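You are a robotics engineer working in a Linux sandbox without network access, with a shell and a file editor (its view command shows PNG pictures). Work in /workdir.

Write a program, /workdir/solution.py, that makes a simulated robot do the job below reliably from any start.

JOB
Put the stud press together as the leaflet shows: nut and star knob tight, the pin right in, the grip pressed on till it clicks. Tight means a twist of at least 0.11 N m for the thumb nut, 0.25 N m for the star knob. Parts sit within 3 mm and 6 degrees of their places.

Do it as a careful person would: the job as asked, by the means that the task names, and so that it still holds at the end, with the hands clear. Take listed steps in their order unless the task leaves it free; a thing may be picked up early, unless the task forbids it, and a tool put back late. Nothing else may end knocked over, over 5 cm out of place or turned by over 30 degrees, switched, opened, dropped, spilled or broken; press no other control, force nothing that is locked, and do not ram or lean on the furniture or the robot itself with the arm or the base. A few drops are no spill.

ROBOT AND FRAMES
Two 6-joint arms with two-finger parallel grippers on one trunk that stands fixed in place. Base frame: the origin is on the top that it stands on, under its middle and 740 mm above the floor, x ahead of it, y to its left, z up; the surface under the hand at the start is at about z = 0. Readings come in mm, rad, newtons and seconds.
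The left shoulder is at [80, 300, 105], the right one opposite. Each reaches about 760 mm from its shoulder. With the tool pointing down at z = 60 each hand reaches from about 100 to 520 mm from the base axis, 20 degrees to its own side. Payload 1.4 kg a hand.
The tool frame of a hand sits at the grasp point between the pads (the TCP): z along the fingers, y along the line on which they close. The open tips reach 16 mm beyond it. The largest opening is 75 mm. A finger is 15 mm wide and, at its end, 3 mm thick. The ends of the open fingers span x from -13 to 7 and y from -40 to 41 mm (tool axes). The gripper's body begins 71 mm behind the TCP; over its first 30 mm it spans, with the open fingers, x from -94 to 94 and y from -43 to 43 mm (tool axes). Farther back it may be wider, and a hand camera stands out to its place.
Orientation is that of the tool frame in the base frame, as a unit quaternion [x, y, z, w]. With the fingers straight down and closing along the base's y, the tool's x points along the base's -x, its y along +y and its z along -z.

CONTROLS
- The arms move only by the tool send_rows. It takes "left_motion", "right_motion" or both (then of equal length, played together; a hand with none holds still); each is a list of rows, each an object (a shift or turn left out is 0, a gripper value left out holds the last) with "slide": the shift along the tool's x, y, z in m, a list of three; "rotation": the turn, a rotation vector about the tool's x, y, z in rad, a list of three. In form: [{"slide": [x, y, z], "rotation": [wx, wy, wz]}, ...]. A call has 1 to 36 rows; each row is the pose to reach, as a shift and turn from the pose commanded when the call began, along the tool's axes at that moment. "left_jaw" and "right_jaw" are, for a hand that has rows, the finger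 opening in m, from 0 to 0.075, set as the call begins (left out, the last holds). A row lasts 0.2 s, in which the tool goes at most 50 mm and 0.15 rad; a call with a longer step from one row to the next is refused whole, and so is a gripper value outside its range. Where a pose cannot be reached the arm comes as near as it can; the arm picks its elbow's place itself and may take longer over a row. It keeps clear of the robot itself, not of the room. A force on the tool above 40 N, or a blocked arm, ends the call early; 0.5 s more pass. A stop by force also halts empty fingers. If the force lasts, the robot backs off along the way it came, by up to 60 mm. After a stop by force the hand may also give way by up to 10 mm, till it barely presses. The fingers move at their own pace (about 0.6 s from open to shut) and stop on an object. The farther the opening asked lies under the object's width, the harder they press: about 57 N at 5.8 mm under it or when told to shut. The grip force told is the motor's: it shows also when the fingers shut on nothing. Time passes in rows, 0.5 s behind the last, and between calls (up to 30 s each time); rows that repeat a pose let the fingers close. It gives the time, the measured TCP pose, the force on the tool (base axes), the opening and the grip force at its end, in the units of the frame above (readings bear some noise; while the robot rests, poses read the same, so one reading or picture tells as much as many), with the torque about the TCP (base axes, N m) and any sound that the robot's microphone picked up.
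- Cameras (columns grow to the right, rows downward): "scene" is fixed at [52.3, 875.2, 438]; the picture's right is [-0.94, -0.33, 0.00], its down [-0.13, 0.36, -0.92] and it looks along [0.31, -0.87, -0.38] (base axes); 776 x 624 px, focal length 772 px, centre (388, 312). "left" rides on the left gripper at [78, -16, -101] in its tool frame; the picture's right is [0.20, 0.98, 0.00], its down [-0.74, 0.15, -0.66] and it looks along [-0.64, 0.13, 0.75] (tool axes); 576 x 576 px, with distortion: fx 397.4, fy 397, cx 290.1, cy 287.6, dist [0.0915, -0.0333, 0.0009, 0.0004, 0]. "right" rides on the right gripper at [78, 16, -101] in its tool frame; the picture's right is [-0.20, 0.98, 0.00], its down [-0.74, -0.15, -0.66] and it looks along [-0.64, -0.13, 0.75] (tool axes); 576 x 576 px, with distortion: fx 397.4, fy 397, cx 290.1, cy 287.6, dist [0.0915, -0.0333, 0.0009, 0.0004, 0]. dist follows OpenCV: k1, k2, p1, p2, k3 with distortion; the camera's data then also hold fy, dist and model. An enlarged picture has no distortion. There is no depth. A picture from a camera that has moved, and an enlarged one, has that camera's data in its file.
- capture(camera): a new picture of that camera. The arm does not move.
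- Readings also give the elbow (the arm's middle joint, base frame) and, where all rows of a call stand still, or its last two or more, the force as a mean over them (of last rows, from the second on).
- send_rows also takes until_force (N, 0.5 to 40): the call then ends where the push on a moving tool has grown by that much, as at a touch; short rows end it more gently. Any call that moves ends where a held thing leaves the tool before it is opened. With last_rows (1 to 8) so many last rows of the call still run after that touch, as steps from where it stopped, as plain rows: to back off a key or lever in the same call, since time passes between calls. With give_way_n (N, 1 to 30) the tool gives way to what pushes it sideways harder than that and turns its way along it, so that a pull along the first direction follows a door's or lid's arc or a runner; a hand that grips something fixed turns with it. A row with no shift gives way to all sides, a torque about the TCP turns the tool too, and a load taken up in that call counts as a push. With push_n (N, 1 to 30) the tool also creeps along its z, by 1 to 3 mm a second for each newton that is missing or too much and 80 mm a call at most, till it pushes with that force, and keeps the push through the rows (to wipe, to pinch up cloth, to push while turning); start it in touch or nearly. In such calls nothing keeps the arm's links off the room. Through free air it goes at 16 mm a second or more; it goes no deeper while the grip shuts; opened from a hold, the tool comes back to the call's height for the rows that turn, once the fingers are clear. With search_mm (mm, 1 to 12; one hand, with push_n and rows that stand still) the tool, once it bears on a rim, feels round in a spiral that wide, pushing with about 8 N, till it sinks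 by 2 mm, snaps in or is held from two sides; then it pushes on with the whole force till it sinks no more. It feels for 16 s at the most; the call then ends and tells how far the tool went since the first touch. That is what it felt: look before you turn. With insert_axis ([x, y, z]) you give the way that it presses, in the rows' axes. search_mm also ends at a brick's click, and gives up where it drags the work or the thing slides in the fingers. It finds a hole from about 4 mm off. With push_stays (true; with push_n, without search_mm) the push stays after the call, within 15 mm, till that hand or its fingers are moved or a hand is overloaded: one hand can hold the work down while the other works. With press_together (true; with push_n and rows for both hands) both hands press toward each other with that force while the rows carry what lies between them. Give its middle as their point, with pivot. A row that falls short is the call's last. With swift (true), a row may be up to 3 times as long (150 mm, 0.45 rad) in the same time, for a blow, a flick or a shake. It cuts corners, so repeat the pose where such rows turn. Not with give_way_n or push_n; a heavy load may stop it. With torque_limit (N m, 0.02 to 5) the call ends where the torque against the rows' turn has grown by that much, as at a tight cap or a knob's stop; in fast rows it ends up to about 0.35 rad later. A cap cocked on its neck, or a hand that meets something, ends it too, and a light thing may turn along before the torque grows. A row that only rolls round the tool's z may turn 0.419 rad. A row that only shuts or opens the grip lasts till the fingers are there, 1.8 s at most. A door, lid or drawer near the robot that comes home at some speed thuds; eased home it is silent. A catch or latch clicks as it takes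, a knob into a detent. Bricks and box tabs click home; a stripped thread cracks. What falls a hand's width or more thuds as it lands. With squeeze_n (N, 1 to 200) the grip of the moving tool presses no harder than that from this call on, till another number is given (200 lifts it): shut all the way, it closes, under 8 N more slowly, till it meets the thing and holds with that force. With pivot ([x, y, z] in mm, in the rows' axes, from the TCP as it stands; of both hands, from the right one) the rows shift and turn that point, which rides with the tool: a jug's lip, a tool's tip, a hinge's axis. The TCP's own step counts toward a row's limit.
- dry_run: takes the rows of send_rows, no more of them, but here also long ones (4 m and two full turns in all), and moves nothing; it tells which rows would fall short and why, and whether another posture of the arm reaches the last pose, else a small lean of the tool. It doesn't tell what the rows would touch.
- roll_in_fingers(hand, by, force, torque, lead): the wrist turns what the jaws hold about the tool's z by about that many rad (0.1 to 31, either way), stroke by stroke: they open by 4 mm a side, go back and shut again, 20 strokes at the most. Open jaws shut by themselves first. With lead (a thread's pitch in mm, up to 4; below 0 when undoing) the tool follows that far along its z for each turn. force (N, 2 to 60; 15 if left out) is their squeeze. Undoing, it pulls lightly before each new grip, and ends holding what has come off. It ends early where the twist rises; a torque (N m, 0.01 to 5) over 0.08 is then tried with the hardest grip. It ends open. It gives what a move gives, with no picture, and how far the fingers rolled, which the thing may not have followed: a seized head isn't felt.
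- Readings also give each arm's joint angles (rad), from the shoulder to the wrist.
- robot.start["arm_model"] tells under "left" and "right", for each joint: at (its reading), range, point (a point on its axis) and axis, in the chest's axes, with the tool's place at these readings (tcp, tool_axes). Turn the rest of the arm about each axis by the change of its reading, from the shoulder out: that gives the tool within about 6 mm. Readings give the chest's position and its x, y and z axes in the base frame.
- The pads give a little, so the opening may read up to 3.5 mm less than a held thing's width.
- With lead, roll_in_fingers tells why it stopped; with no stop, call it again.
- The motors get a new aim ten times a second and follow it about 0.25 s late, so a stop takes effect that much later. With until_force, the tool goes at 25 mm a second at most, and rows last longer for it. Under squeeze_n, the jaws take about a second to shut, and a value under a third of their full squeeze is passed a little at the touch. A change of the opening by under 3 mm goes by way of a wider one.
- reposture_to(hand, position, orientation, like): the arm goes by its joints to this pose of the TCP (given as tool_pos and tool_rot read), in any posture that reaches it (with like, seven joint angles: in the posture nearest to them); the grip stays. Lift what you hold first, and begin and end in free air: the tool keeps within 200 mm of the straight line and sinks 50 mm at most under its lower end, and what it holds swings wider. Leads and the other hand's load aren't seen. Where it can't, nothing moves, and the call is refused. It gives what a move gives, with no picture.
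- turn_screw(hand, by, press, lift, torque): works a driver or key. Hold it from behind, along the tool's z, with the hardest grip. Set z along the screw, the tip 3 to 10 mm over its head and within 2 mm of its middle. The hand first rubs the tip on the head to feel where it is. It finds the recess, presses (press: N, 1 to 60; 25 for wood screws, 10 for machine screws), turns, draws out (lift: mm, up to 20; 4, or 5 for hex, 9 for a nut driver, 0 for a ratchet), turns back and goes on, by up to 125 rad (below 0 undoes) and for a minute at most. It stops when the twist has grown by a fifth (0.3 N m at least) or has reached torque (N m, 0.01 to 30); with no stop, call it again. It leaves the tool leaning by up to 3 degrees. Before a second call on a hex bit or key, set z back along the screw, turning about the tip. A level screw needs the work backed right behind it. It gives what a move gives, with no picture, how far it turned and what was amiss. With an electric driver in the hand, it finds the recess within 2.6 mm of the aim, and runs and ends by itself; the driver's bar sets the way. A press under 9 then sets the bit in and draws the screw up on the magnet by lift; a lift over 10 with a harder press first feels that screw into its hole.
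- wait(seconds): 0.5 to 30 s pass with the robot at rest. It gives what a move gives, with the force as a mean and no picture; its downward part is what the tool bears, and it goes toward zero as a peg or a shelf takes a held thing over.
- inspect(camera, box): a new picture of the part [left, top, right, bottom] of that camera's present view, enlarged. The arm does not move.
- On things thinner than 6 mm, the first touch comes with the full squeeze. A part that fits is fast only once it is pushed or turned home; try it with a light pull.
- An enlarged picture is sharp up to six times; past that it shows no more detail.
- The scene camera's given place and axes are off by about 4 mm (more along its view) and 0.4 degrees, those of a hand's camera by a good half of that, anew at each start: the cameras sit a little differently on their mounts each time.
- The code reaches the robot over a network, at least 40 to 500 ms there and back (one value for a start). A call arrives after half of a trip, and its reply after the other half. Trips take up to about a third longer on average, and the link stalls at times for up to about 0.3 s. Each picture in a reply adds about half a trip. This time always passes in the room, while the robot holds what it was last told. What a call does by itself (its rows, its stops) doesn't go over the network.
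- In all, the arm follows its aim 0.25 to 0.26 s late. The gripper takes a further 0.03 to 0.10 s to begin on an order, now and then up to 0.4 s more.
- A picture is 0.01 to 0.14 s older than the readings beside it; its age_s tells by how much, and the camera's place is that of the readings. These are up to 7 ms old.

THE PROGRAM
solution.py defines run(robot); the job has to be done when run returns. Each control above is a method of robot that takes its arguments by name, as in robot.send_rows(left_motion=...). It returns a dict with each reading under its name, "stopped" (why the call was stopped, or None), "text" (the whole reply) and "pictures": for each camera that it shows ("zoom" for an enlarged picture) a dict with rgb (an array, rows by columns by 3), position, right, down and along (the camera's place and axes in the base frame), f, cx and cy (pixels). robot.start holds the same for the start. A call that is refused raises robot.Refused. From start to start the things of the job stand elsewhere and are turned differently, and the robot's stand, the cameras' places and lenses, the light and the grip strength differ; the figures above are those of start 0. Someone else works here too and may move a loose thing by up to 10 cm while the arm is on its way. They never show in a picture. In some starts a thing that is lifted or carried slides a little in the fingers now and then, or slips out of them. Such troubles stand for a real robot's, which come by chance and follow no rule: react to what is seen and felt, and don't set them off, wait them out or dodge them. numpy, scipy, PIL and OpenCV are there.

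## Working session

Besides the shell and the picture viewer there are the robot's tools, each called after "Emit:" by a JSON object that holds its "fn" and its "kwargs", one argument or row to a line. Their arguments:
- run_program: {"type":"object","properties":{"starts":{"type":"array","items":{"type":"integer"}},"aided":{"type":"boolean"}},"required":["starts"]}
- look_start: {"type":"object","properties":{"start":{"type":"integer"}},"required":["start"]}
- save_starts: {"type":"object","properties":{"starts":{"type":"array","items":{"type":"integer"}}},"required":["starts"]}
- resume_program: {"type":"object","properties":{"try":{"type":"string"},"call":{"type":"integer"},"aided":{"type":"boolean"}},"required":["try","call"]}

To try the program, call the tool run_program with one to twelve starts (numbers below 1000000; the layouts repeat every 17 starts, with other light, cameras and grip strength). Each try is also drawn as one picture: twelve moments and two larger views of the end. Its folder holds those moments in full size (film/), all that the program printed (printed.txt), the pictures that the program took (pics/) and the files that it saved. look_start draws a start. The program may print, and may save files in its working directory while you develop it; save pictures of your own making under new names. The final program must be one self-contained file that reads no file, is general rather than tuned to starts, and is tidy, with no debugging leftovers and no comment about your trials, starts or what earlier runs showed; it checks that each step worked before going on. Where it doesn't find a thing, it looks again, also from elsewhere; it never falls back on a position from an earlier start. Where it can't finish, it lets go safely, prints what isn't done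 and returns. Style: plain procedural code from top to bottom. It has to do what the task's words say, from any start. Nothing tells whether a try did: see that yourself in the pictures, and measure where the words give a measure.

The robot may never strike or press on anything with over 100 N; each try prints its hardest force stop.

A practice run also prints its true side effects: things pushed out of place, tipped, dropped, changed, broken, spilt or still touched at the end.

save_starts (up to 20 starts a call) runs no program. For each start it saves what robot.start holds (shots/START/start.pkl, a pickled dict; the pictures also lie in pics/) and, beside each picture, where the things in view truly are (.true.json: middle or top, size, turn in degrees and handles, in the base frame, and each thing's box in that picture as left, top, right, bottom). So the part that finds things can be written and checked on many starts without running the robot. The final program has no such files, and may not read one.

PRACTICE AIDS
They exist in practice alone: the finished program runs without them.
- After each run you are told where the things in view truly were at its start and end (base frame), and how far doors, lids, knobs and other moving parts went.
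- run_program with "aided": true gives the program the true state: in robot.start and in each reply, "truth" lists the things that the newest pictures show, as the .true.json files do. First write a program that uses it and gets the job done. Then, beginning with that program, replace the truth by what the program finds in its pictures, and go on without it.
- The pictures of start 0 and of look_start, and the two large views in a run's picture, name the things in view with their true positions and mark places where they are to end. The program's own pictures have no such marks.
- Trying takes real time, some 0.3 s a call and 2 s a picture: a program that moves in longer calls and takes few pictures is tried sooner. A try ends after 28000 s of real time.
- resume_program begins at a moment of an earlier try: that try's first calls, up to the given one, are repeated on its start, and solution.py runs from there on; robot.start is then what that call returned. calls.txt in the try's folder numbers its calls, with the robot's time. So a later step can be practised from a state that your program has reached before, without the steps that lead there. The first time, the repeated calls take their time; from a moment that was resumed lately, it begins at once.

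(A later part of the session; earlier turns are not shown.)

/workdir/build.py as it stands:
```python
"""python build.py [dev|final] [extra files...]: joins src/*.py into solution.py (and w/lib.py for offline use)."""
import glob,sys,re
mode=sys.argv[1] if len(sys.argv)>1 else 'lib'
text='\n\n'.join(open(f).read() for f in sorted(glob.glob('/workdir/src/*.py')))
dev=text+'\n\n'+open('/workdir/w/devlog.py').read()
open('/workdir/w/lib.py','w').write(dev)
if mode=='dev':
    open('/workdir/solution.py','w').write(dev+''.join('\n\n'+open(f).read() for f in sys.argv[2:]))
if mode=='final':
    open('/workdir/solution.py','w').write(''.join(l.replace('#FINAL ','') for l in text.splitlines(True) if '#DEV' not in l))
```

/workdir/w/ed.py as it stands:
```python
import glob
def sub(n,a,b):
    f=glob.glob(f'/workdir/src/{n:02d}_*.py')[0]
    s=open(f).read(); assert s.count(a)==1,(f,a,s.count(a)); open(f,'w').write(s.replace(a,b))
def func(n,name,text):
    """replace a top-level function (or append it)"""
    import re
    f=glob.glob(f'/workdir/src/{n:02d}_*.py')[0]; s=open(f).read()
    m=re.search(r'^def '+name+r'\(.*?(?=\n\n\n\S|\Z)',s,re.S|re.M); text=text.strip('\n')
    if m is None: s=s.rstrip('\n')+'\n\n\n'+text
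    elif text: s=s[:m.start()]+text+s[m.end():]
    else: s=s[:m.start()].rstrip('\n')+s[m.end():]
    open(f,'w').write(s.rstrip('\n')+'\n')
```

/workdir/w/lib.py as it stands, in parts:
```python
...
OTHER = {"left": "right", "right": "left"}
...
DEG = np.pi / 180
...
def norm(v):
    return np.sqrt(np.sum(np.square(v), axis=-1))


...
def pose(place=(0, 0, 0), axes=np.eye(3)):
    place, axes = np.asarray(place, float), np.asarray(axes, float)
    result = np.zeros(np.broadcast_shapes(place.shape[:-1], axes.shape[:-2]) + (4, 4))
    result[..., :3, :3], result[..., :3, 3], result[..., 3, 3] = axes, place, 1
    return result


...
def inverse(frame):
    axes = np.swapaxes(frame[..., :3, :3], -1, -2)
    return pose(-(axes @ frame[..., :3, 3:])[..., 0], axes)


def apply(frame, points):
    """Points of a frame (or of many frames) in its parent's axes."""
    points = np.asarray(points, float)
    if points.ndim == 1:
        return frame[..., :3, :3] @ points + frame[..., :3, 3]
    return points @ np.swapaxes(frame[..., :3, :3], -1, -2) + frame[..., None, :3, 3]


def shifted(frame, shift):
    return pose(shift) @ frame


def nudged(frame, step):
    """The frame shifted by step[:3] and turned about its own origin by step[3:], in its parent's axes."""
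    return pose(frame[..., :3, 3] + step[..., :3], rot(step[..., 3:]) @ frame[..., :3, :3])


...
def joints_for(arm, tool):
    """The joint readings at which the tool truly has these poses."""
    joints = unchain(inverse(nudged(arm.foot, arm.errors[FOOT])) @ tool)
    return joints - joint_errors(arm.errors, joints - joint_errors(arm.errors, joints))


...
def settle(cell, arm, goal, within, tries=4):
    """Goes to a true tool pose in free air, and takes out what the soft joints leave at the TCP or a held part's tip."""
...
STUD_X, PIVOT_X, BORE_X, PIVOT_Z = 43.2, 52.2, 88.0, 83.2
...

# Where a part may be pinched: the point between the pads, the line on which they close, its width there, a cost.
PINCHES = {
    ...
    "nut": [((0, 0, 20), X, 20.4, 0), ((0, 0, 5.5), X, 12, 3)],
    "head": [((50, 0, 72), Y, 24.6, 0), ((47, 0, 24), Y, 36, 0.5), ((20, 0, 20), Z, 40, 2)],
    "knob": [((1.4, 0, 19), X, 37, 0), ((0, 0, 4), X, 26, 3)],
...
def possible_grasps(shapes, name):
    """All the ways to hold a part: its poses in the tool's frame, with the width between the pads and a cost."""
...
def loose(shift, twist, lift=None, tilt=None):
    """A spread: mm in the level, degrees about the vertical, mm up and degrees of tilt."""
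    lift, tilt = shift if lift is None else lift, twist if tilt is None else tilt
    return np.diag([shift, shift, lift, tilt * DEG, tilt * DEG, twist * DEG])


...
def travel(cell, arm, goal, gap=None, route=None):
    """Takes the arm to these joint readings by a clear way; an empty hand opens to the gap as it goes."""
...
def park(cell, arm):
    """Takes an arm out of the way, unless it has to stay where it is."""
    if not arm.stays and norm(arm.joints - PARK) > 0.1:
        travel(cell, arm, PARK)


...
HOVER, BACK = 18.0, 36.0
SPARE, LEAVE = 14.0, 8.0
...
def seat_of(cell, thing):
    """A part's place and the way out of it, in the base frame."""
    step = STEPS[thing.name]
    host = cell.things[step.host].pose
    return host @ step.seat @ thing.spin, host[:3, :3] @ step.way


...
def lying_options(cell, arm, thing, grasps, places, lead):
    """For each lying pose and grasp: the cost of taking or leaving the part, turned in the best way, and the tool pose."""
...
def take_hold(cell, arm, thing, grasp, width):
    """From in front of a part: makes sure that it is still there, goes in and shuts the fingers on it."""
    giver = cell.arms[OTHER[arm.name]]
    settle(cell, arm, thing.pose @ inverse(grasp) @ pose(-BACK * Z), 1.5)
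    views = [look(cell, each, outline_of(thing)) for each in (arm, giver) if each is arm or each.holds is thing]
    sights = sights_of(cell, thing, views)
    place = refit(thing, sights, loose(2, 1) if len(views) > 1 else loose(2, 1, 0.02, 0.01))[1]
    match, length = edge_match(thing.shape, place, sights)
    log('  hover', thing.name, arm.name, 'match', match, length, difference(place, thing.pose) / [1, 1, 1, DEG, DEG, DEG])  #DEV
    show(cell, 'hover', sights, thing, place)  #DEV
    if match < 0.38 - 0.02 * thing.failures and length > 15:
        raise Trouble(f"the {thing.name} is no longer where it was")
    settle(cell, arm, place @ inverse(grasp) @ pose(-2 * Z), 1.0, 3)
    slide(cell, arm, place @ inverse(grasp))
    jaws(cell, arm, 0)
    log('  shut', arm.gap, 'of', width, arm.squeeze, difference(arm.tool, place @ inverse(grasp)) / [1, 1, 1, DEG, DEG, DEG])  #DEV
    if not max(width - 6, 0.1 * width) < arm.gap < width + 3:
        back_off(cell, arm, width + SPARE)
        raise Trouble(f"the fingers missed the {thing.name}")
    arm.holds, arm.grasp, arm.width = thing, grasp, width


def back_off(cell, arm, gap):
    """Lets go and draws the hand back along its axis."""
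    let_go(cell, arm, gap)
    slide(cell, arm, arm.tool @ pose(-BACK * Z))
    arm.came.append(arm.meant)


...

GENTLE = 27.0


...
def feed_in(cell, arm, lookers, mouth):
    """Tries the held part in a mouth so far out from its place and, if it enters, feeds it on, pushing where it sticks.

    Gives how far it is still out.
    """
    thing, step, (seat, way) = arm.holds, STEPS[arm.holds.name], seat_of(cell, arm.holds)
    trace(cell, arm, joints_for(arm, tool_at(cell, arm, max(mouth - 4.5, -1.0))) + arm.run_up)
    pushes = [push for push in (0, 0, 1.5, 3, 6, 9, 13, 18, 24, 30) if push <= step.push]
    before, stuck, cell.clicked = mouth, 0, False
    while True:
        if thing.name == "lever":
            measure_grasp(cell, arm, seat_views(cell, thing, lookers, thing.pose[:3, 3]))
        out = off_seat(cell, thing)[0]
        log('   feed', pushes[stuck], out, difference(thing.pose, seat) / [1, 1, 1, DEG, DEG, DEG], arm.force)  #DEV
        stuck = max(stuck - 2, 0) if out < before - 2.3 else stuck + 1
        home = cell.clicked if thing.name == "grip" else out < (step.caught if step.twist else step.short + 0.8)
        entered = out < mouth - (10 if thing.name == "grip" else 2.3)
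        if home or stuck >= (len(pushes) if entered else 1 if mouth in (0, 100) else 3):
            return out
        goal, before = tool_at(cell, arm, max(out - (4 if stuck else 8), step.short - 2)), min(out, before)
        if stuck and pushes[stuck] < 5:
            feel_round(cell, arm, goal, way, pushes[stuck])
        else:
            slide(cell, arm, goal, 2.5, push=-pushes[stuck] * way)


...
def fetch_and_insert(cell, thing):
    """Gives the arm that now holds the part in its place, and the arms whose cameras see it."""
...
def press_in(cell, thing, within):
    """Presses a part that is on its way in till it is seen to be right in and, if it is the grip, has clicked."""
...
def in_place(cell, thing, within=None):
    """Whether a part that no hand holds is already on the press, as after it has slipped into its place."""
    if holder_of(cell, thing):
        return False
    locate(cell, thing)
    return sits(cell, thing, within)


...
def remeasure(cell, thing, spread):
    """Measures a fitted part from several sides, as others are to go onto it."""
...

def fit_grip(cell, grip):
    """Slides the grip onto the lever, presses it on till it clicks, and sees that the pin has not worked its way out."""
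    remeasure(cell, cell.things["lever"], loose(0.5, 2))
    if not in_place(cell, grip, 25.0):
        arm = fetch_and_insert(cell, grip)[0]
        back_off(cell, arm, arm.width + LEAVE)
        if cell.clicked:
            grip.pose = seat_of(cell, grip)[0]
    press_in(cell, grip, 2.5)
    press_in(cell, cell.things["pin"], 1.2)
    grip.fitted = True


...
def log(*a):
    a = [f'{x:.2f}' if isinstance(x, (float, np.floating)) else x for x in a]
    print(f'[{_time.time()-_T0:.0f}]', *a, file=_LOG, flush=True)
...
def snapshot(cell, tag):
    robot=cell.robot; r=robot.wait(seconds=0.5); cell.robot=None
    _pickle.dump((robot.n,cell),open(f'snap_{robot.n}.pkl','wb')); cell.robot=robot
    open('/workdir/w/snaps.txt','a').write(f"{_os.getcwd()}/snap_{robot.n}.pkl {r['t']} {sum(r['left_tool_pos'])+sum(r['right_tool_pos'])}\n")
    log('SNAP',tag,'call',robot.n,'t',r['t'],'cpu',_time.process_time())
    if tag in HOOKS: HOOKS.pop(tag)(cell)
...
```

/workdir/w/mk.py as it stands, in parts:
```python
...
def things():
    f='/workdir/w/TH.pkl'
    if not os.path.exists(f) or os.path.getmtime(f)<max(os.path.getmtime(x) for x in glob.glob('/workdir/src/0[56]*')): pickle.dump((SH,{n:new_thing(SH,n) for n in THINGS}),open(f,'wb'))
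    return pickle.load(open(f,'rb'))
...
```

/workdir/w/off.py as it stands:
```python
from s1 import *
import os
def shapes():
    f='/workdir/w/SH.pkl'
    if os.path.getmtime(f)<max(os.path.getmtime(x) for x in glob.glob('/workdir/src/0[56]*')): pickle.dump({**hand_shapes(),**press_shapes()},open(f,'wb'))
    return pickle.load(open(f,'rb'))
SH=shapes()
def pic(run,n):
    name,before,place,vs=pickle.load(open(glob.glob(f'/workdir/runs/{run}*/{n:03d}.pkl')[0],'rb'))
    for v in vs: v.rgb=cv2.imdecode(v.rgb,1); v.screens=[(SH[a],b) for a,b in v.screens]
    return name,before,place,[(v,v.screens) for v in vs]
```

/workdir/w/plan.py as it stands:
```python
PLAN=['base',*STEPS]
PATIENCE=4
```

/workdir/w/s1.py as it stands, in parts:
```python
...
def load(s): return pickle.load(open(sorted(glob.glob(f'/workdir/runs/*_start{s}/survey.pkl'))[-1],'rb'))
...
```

```bash
cd /workdir/w && cat > e6.py <<'E'
from ed import *
sub(6,'''((20, 0, 20), Z, 40, 2)],''','''((20, 0, 20), Z, 40, 2), (ENDS["head"], Y, 36, 12)],''')
sub(6,'''# Where a part may be pinched''','''# The points by which head and lever are set straight.
ENDS = {"head": (BORE_X, 0, 20), "grip": (0, 0, 40)}

# Where a part may be pinched''')
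sub(12,'''    """From in front of a part: makes sure that it is still there, goes in and shuts the fingers on it."""
''','''    """From in front of a part: makes sure that it is still there, goes in and shuts the fingers on it.

    Gives the pose in which it was seen.
    """
''')
sub(12,'''    arm.holds, arm.grasp, arm.width = thing, grasp, width
''','''    arm.holds, arm.grasp, arm.width = thing, grasp, width
    return place
''')
func(13,'fit_grip','''
def centre(cell, thing):
    """Leads the head's nose or the grip to the base's middle line, if it is beside it. Tells whether it was moved."""
    base, end = cell.things["base"].pose, ENDS[thing.name]
    shift = -base[:3, 1] * apply(inverse(base) @ thing.pose, end)[1]
    near = norm(apply(thing.grasps.poses, end)) < 12
    grasps = Record(**{key: values[near] for key, values in vars(thing.grasps).items()})
    arm, costs, tools = min(((arm, *lying_options(cell, arm, thing, grasps, thing.pose[None], shift))
                             for arm in cell.arms.values()), key=lambda option: option[1].min())
    log('  centre', thing.name, shift, arm.name, costs.min())  #DEV
    if norm(shift) < 1.8 or np.isinf(costs.min()):
        return False
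    tool, width, goal = tools[0, costs.argmin()], grasps.widths[costs.argmin()], shifted(thing.pose, shift)
    park(cell, cell.arms[OTHER[arm.name]])
    travel(cell, arm, joints_for(arm, tool @ pose(-BACK * Z)), width + SPARE)
    seen = take_hold(cell, arm, thing, inverse(tool) @ thing.pose, width)
    arm.holds, thing.pose = None, goal
    settle(cell, arm, shifted(seen, shift) @ inverse(arm.grasp), 0.6, 3)
    back_off(cell, arm, width + SPARE)
    return True


def set_straight(cell):
    """Head and lever have some play from side to side; centres them. Tells whether one of them was moved."""
    head, lever, grip = [cell.things[name] for name in ("head", "lever", "grip")]
    remeasure(cell, head, loose(1, 2, 0.2, 0.1))
    if moved := centre(cell, head):
        remeasure(cell, head, loose(1, 2, 0.2, 0.1))
    remeasure(cell, lever, loose(0.5, 3))
    grip.pose = seat_of(cell, grip)[0]
    return centre(cell, grip) or moved


def fit_grip(cell, grip):
    """Slides the grip onto the lever and presses it on till it clicks.

    Then sees to it that the pin has not worked its way out and that all stands straight.
    """
    remeasure(cell, cell.things["lever"], loose(0.5, 3))
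    if not in_place(cell, grip, 25.0):
        arm = fetch_and_insert(cell, grip)[0]
        back_off(cell, arm, arm.width + LEAVE)
        if cell.clicked:
            grip.pose = seat_of(cell, grip)[0]
    snapshot(cell, 'grip on')  #DEV
    for last in (False, False, True):
        press_in(cell, grip, 2.5)
        press_in(cell, cell.things["pin"], 1.2)
        if last or not set_straight(cell):
            break
    grip.fitted = True
''')
E
python3 e6.py && cd .. && python3 build.py dev w/plan.py && cd w && cat > h2.py <<'E'
from off import *
import time
for d in sorted(glob.glob('/workdir/runs/02[02]_*')+glob.glob('/workdir/runs/019*')):
    t=[l for l in open(d+'/log.txt') if 'SNAP before grip' in l]
    if not t: continue
    n,cell=pickle.load(open(d+'/snap_%s.pkl'%t[0].split()[5],'rb'))
    cell.things['grip'].pose=seat_of(cell,cell.things['grip'])[0]; out=[]
    for a in cell.arms.values(): a.__dict__.setdefault('balked',np.zeros((0,6)))
    for name in ENDS:
        thing=cell.things[name]; thing.grasps=G[name] if name in (G:=globals().get('G',{})) else G.setdefault(name,possible_grasps(cell.shapes,name))
        near = norm(apply(thing.grasps.poses, ENDS[name])) < 12
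        grasps = Record(**{key: values[near] for key, values in vars(thing.grasps).items()})
        arm, costs, tools = min(((arm, *lying_options(cell, arm, thing, grasps, thing.pose[None], -3*X)) for arm in cell.arms.values()), key=lambda option: option[1].min())
        out+=[name,near.sum(),arm.name,costs.min().round(1),tools[0,costs.argmin()][:3,2].round(1)]
    print(d[-11:],cell.things['base'].pose[:2,3].round(),*out,flush=True)
E
python3 h2.py
```

```text
019_start39 [345.  36.] head 86 left inf [-0.  0.  1.] grip 115 left 0.7 [ 0.2 -0.7 -0.7]
019_start44 [295. -10.] head 86 left inf [ 0. -0.  1.] grip 115 right 1.7 [ 0.4  0.3 -0.8]
019_start45 [343.  -4.] head 86 left inf [-0.  0.  1.] grip 115 right 1.6 [ 0.5  0.1 -0.9]
019_start47 [250.  -9.] head 86 left inf [-0.  0.  1.] grip 115 left 1.9 [ 0.  -0.8 -0.6]
019_start48 [347.  -6.] head 86 left inf [0. 0. 1.] grip 115 right 1.6 [ 0.5  0.1 -0.9]
019_start52 [349. 138.] head 86 left inf [0. 0. 1.] grip 115 right 0.4 [ 0.   0.9 -0.4]
020_start51 [335. 135.] head 86 left inf [-0.  0.  1.] grip 115 left 0.3 [-0.  -0.7 -0.7]
020_start53 [341.  40.] head 86 left inf [-0.  0.  1.] grip 115 left 0.7 [ 0.2 -0.7 -0.7]
020_start55 [287.  89.] head 86 left inf [-0.  0.  1.] grip 115 left 0.3 [-0.  -0.7 -0.7]
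020_start58 [340. -11.] head 86 left inf [-0.  0.  1.] grip 115 right 1.6 [ 0.5  0.1 -0.9]
020_start59 [290. 140.] head 86 left inf [-0.  0.  1.] grip 115 left 0.3 [-0.  -0.7 -0.8]
020_start60 [350. -11.] head 86 left inf [-0.  0.  1.] grip 115 right 1.6 [ 0.5  0.1 -0.9]
022_start61 [295. -10.] head 86 left inf [ 0. -0.  1.] grip 115 right 1.7 [ 0.4  0.3 -0.8]
022_start62 [343.  -4.] head 86 left inf [-0.  0.  1.] grip 115 right 1.6 [ 0.5  0.1 -0.9]
022_start63 [345. -62.] head 86 left inf [-0. -0.  1.] grip 115 right 1.6 [ 0.5  0.1 -0.9]
022_start64 [250.  -7.] head 86 left inf [-0. -0.  1.] grip 115 left 1.8 [ 0.  -0.8 -0.6]
022_start65 [346.  -6.] head 86 left inf [ 0. -0.  1.] grip 115 right 1.6 [ 0.5  0.1 -0.9]
022_start66 [347.  -9.] head 86 left inf [-0.  0.  1.] grip 115 right 1.6 [ 0.5  0.1 -0.9]
022_start67 [346.  89.] head 86 left inf [-0.  0.  1.] grip 115 left 0.5 [ 0.  -0.7 -0.7]
022_start68 [335. 135.] head 86 left inf [-0.  0.  1.] grip 115 left 0.3 [-0.  -0.7 -0.7]
```

```bash
cd /workdir/w && cat > e7.py <<'E'
from ed import *
sub(6,''', (ENDS["head"], Y, 36, 12)],''','''],''')
sub(6,'''# The points by which head and lever are set straight.
ENDS = {"head": (BORE_X, 0, 20), "grip": (0, 0, 40)}

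''','')
sub(13,'GENTLE = 27.0','GENTLE = 27.0\nLEVER_PLAY = 3.5 * DEG')
sub(13,'if stuck and pushes[stuck] < 5:','if stuck and pushes[stuck] < 5 and out > step.caught:')
func(13,'centre','')
func(13,'set_straight','''
def set_straight(cell):
    """Head and lever have some play from side to side. If one stands askew, leads it back by the grip and says so."""
    base, head, lever, grip = [cell.things[name] for name in ("base", "head", "lever", "grip")]
    remeasure(cell, head, loose(1, 2, 0.2, 0.1))
    remeasure(cell, lever, loose(0.5, 3))
    grip.pose = seat_of(cell, grip)[0]
    head_angle, (angle, _, _, aside) = base.pose[:3, 1] @ head.pose[:3, 0], (inverse(base.pose) @ lever.pose)[1]
    stops = [-np.sign(head_angle) * LEVER_PLAY, 0.0] if abs(head_angle) > 1.2 * DEG else [0.0]
    arm, costs, tools = min(((arm, *lying_options(cell, arm, grip, grip.grasps, grip.pose[None], 3 * Z))
                             for arm in cell.arms.values()), key=lambda option: option[1].min())
    log('  straight', head_angle / DEG, angle / DEG, apply(inverse(base.pose) @ grip.pose, 40 * Z)[1], arm.name, costs.min())  #DEV
    if len(stops) == 1 and abs(apply(inverse(base.pose) @ grip.pose, 40 * Z)[1]) < 1.8 or np.isinf(costs.min()):
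        return False
    tool, width = tools[0, costs.argmin()], grip.grasps.widths[costs.argmin()]
    park(cell, cell.arms[OTHER[arm.name]])
    travel(cell, arm, joints_for(arm, tool @ pose(-BACK * Z)), width + SPARE)
    on_lever = inverse(lever.pose) @ take_hold(cell, arm, grip, inverse(tool) @ grip.pose, width) @ inverse(arm.grasp)
    for lever.pose in [nudged(lever.pose, np.r_[-aside * base.pose[:3, 1], 0, 0, stop - angle]) for stop in stops]:
        settle(cell, arm, lever.pose @ on_lever, 0.6, 3)
        log('   led', arm.force)  #DEV
    back_off(cell, arm, width + SPARE)
    return True
''')
E
python3 e7.py && cd .. && python3 build.py dev w/plan.py
```

```text
(no output)
```

Emit:
{"fn": "resume_program", "kwargs": {
  "try": "022_start65",
  "call": 943
}}

```text
start 65: the program ran to its end; ended at 2358 s after 81 calls; force stops 0; side effects: none; picture: runs/024_start65/film.png
truly, at the start (base frame, mm): lower die middle [270.0, 163.0, 37.0], turned -84.0 degrees; edge guide middle [273.0, -175.0, 10.0], turned 2.0 degrees; press head middle [449.0, -277.0, 48.0], turned 149.0 degrees; return spring middle [455.0, -191.0, 13.0], turned -113.0 degrees; press ram middle [275.0, 118.0, 58.0], turned -84.0 degrees; press lever middle [180.0, -281.0, 16.0], turned 11.0 degrees; pivot pin middle [369.0, 46.0, 22.0], turned 149.0 degrees; thumb nut middle [116.0, 95.0, 12.0], turned -30.0 degrees; star knob middle [155.0, 38.0, 13.0], turned 149.0 degrees; lever grip middle [235.0, -260.0, 23.0], turned 11.0 degrees; letter s type middle [375.0, 433.0, 24.0], turned -90.0 degrees; type stick middle [375.0, 475.0, 9.0], turned -90.0 degrees; lever rest middle [206.0, -266.0, 9.0], turned -79.0 degrees; parts block middle [275.0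, 118.0, 18.0], turned -84.0 degrees; type stick middle [280.0, 475.0, 9.0], turned -90.0 degrees; letter t type middle [375.0, 517.0, 24.0], turned -90.0 degrees
truly, at the end (base frame, mm): lower die middle [350.0, -98.0, 25.0], turned 38.0 degrees; edge guide middle [349.0, -56.0, 34.0], turned -91.0 degrees; press head middle [351.0, -52.0, 153.0], turned -89.0 degrees; return spring middle [353.0, -98.0, 158.0], turned -15.0 degrees; press ram middle [352.0, -98.0, 125.0], turned -58.0 degrees; press lever middle [351.0, -136.0, 197.0], turned -88.0 degrees; pivot pin middle [347.0, -62.0, 190.0], turned 91.0 degrees; thumb nut middle [350.0, -53.0, 40.0], turned -110.0 degrees; star knob middle [349.0, -11.0, 158.0], turned -127.0 degrees; lever grip middle [350.0, -219.0, 210.0], turned -1.0 degrees; lever rest middle [205.0, -266.0, 9.0], turned -79.0 degrees; letter l type middle [280.0, 475.0, 24.0], turned -90.0 degrees; parts block middle [275.0, 117.0, 18.0], turned -84.0 degrees; type stick middle [280.0, 475.0, 9.0], turned -90.0 degrees; letter s type middle [375.0, 433.0, 24.0], turned -90.0 degrees; letter z type middle [280.0, 517.0, 24.0], turned -90.0 degrees
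The press is put together.
```

```bash
cd /workdir; X='settle\|grasp\|line' W=130 w/L 024_start65 'RES' 'xxx'
```

```text
[4] RESUMED ['/workdir/runs/022_start65/snap_943.pkl', '2137.7', '1213.4'] 2137.70
[11] SNAP before grip call 944 t 2142.70 cpu 4.34
[28] anchor left 0.61 326.26 [0.02 -0.41 0.25]
[28] anchor left 0.56 587.82 [0.8 -1.68 2.76]
[29] anchor left 0.51 397.36 [0.63 -0.52 -1.37]
[30] again lever 0.69 [0.56 0.5 0.77 3.78 -0.9 0.11]
[43] close grip 2 match 0.72 0.00 [0.16 0.41 1.3 -0. -0. 0.14] [225.33 -218.46 24.1]
[46] plan grip 1.68 pick_up right 0
[61] hover grip right match 0.80 228.25 [-1.14 0.38 -0. -0. 0. 0.14]
[66] shut 20.60 of 21.40 53.20 [0.25 -0.34 0.07 -0.15 -0.02 0.]
[72] plan grip 0.68 None right 0
[73] SNAP held grip call 969 t 2214.70 cpu 16.36
[92] SNAP hover grip call 975 t 2227.30 cpu 17.16
[98] lever 0.74 [1.37 -0.82 0.66 0.11 0.47 -0.2]
[98] anchor right 0.97 100.96 [-0.48 -1.07 0.36]
[98] anchor left 0.68 282.00 [-0. 0.03 -0.01]
[106] lever 0.75 [-0.04 -0.06 0. -0.01 0.32 0.01]
[106] anchor right 0.94 102.61 [-0.53 -1.15 0.38]
[106] anchor left 0.69 285.43 [-0. 0.03 -0.01]
[115] lever 0.74 [-0.01 -0.02 -0.08 0.03 0.21 -0.04]
[115] anchor right 0.94 102.95 [-0.48 -1.06 0.36]
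[115] anchor left 0.69 285.44 [-0. 0.03 -0.01]
[120] feed 0 37.91 [0.11 -37.55 5.2 0.02 -0.27 -0.15] [0.42 -0.52 0.17]
[123] feed 0 28.87 [0.14 -28.58 4.08 0.14 -0.01 -0.02] [0.01 -0.79 -0.07]
[127] feed 0 20.84 [0.1 -20.73 2.16 0.31 0.17 0.04] [0.67 -1.01 0.51]
[132] feed 0 12.10 [-0.44 -12.05 1.19 0.06 0.1 0.05] [-0.23 -0.68 -0.97]
[137] feed 0 4.37 [-0.38 -4.36 0.33 0.21 0.29 -0.11] [0.21 -0.73 -0.44]
[142] feed 0 0.25 [1.22 -0.21 0.29 -0.17 -0.35 -0.93] [-0.43 -2.09 0.18]
[144] feed 0 0.24 [1.22 -0.21 0.19 -0.17 -0.35 -0.93] [-0.19 -1.3 0.1]
[148] feed 0 0.14 [1.12 -0.11 0.19 -0.17 -0.35 -0.93] [-0.06 -1.42 0.36]
[150] feed 1.50 -0.92 [-0.17 1.05 0.93 0.09 -0.42 -0.54] [-0.36 -1.63 -0.61]
[152] SOUND 994 heard: snap
[152] feed 3 -1.87 [-0.93 1.85 -0.28 -0.05 -0.25 -0.2] [-0.55 -3.58 0.24]
[160] SNAP grip on call 998 t 2262.70 cpu 20.16
[174] lever 0.58 [-2.15 2.53 5.35 0.4 -1.5 0.19]
[174] anchor left 0.68 393.79 [0.07 0.79 -0.38]
[174] anchor left 0.53 404.06 [0.12 -0.34 0.01]
[175] pressed 0.77 [-1.58 0.65 1.01] True
[185] anchor right 0.52 256.15 [1.5 -0.11 -0.38]
[185] anchor right 0.52 484.71 [1.07 -0.44 0.58]
[185] pressed 0.87 [-0.01 1.25 1.15] True
[199] anchor right 0.52 476.11 [0.03 -0.85 -0.37]
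[199] anchor right 0.61 490.57 [0.06 0.32 -0.66]
[199] anchor right 0.63 182.55 [0.07 0.17 -1.36]
[200] again head 0.62 [0.26 0.35 1.02 0.12 -0.31 1.12]
[222] anchor left 0.71 381.08 [-0.46 -0.42 -0.24]
[222] anchor left 0.75 340.21 [0.43 -0.2 -0.79]
[223] anchor left 0.77 593.99 [0.83 -1.87 1.18]
[223] again lever 0.72 [0.47 0.82 1.17 3.83 -0.6 -1.5]
[224] straight 1.12 -0.55 -0.22 right 1.61
```

```bash
cd /workdir && ls src && wc -l src/* && grep -n "def set_straight" -A75 src/*.py | sed 's/^src\/[0-9a-z_]*\.py[-:]//' 
```

```text
01_geometry.py
02_arm.py
03_motion.py
04_pictures.py
05_shapes.py
06_parts.py
07_fitting.py
08_travel.py
09_finding.py
10_looking.py
11_planning.py
12_handling.py
13_assembling.py
14_job.py
    88 src/01_geometry.py
   141 src/02_arm.py
   129 src/03_motion.py
   199 src/04_pictures.py
   124 src/05_shapes.py
   155 src/06_parts.py
   153 src/07_fitting.py
   158 src/08_travel.py
   251 src/09_finding.py
   190 src/10_looking.py
   201 src/11_planning.py
   208 src/12_handling.py
   445 src/13_assembling.py
    87 src/14_job.py
  2529 total
404:def set_straight(cell):
405-    """Head and lever have some play from side to side. If one stands askew, leads it back by the grip and says so."""
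406-    base, head, lever, grip = [cell.things[name] for name in ("base", "head", "lever", "grip")]
407-    remeasure(cell, head, loose(1, 2, 0.2, 0.1))
408-    remeasure(cell, lever, loose(0.5, 3))
409-    grip.pose = seat_of(cell, grip)[0]
410-    head_angle, (angle, _, _, aside) = base.pose[:3, 1] @ head.pose[:3, 0], (inverse(base.pose) @ lever.pose)[1]
411-    stops = [-np.sign(head_angle) * LEVER_PLAY, 0.0] if abs(head_angle) > 1.2 * DEG else [0.0]
412-    arm, costs, tools = min(((arm, *lying_options(cell, arm, grip, grip.grasps, grip.pose[None], 3 * Z))
413-                             for arm in cell.arms.values()), key=lambda option: option[1].min())
414-    log('  straight', head_angle / DEG, angle / DEG, apply(inverse(base.pose) @ grip.pose, 40 * Z)[1], arm.name, costs.min())  #DEV
415-    if len(stops) == 1 and abs(apply(inverse(base.pose) @ grip.pose, 40 * Z)[1]) < 1.8 or np.isinf(costs.min()):
416-        return False
417-    tool, width = tools[0, costs.argmin()], grip.grasps.widths[costs.argmin()]
418-    park(cell, cell.arms[OTHER[arm.name]])
419-    travel(cell, arm, joints_for(arm, tool @ pose(-BACK * Z)), width + SPARE)
420-    on_lever = inverse(lever.pose) @ take_hold(cell, arm, grip, inverse(tool) @ grip.pose, width) @ inverse(arm.grasp)
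421-    for lever.pose in [nudged(lever.pose, np.r_[-aside * base.pose[:3, 1], 0, 0, stop - angle]) for stop in stops]:
422-        settle(cell, arm, lever.pose @ on_lever, 0.6, 3)
423-        log('   led', arm.force)  #DEV
424-    back_off(cell, arm, width + SPARE)
425-    return True
426-
427-
428-def fit_grip(cell, grip):
429-    """Slides the grip onto the lever and presses it on till it clicks.
430-
431-    Then sees to it that the pin has not worked its way out and that all stands straight.
432-    """
433-    remeasure(cell, cell.things["lever"], loose(0.5, 3))
434-    if not in_place(cell, grip, 25.0):
435-        arm = fetch_and_insert(cell, grip)[0]
436-        back_off(cell, arm, arm.width + LEAVE)
437-        if cell.clicked:
438-            grip.pose = seat_of(cell, grip)[0]
439-    snapshot(cell, 'grip on')  #DEV
440-    for last in (False, False, True):
441-        press_in(cell, grip, 2.5)
442-        press_in(cell, cell.things["pin"], 1.2)
443-        if last or not set_straight(cell):
444-            break
445-    grip.fitted = True
```

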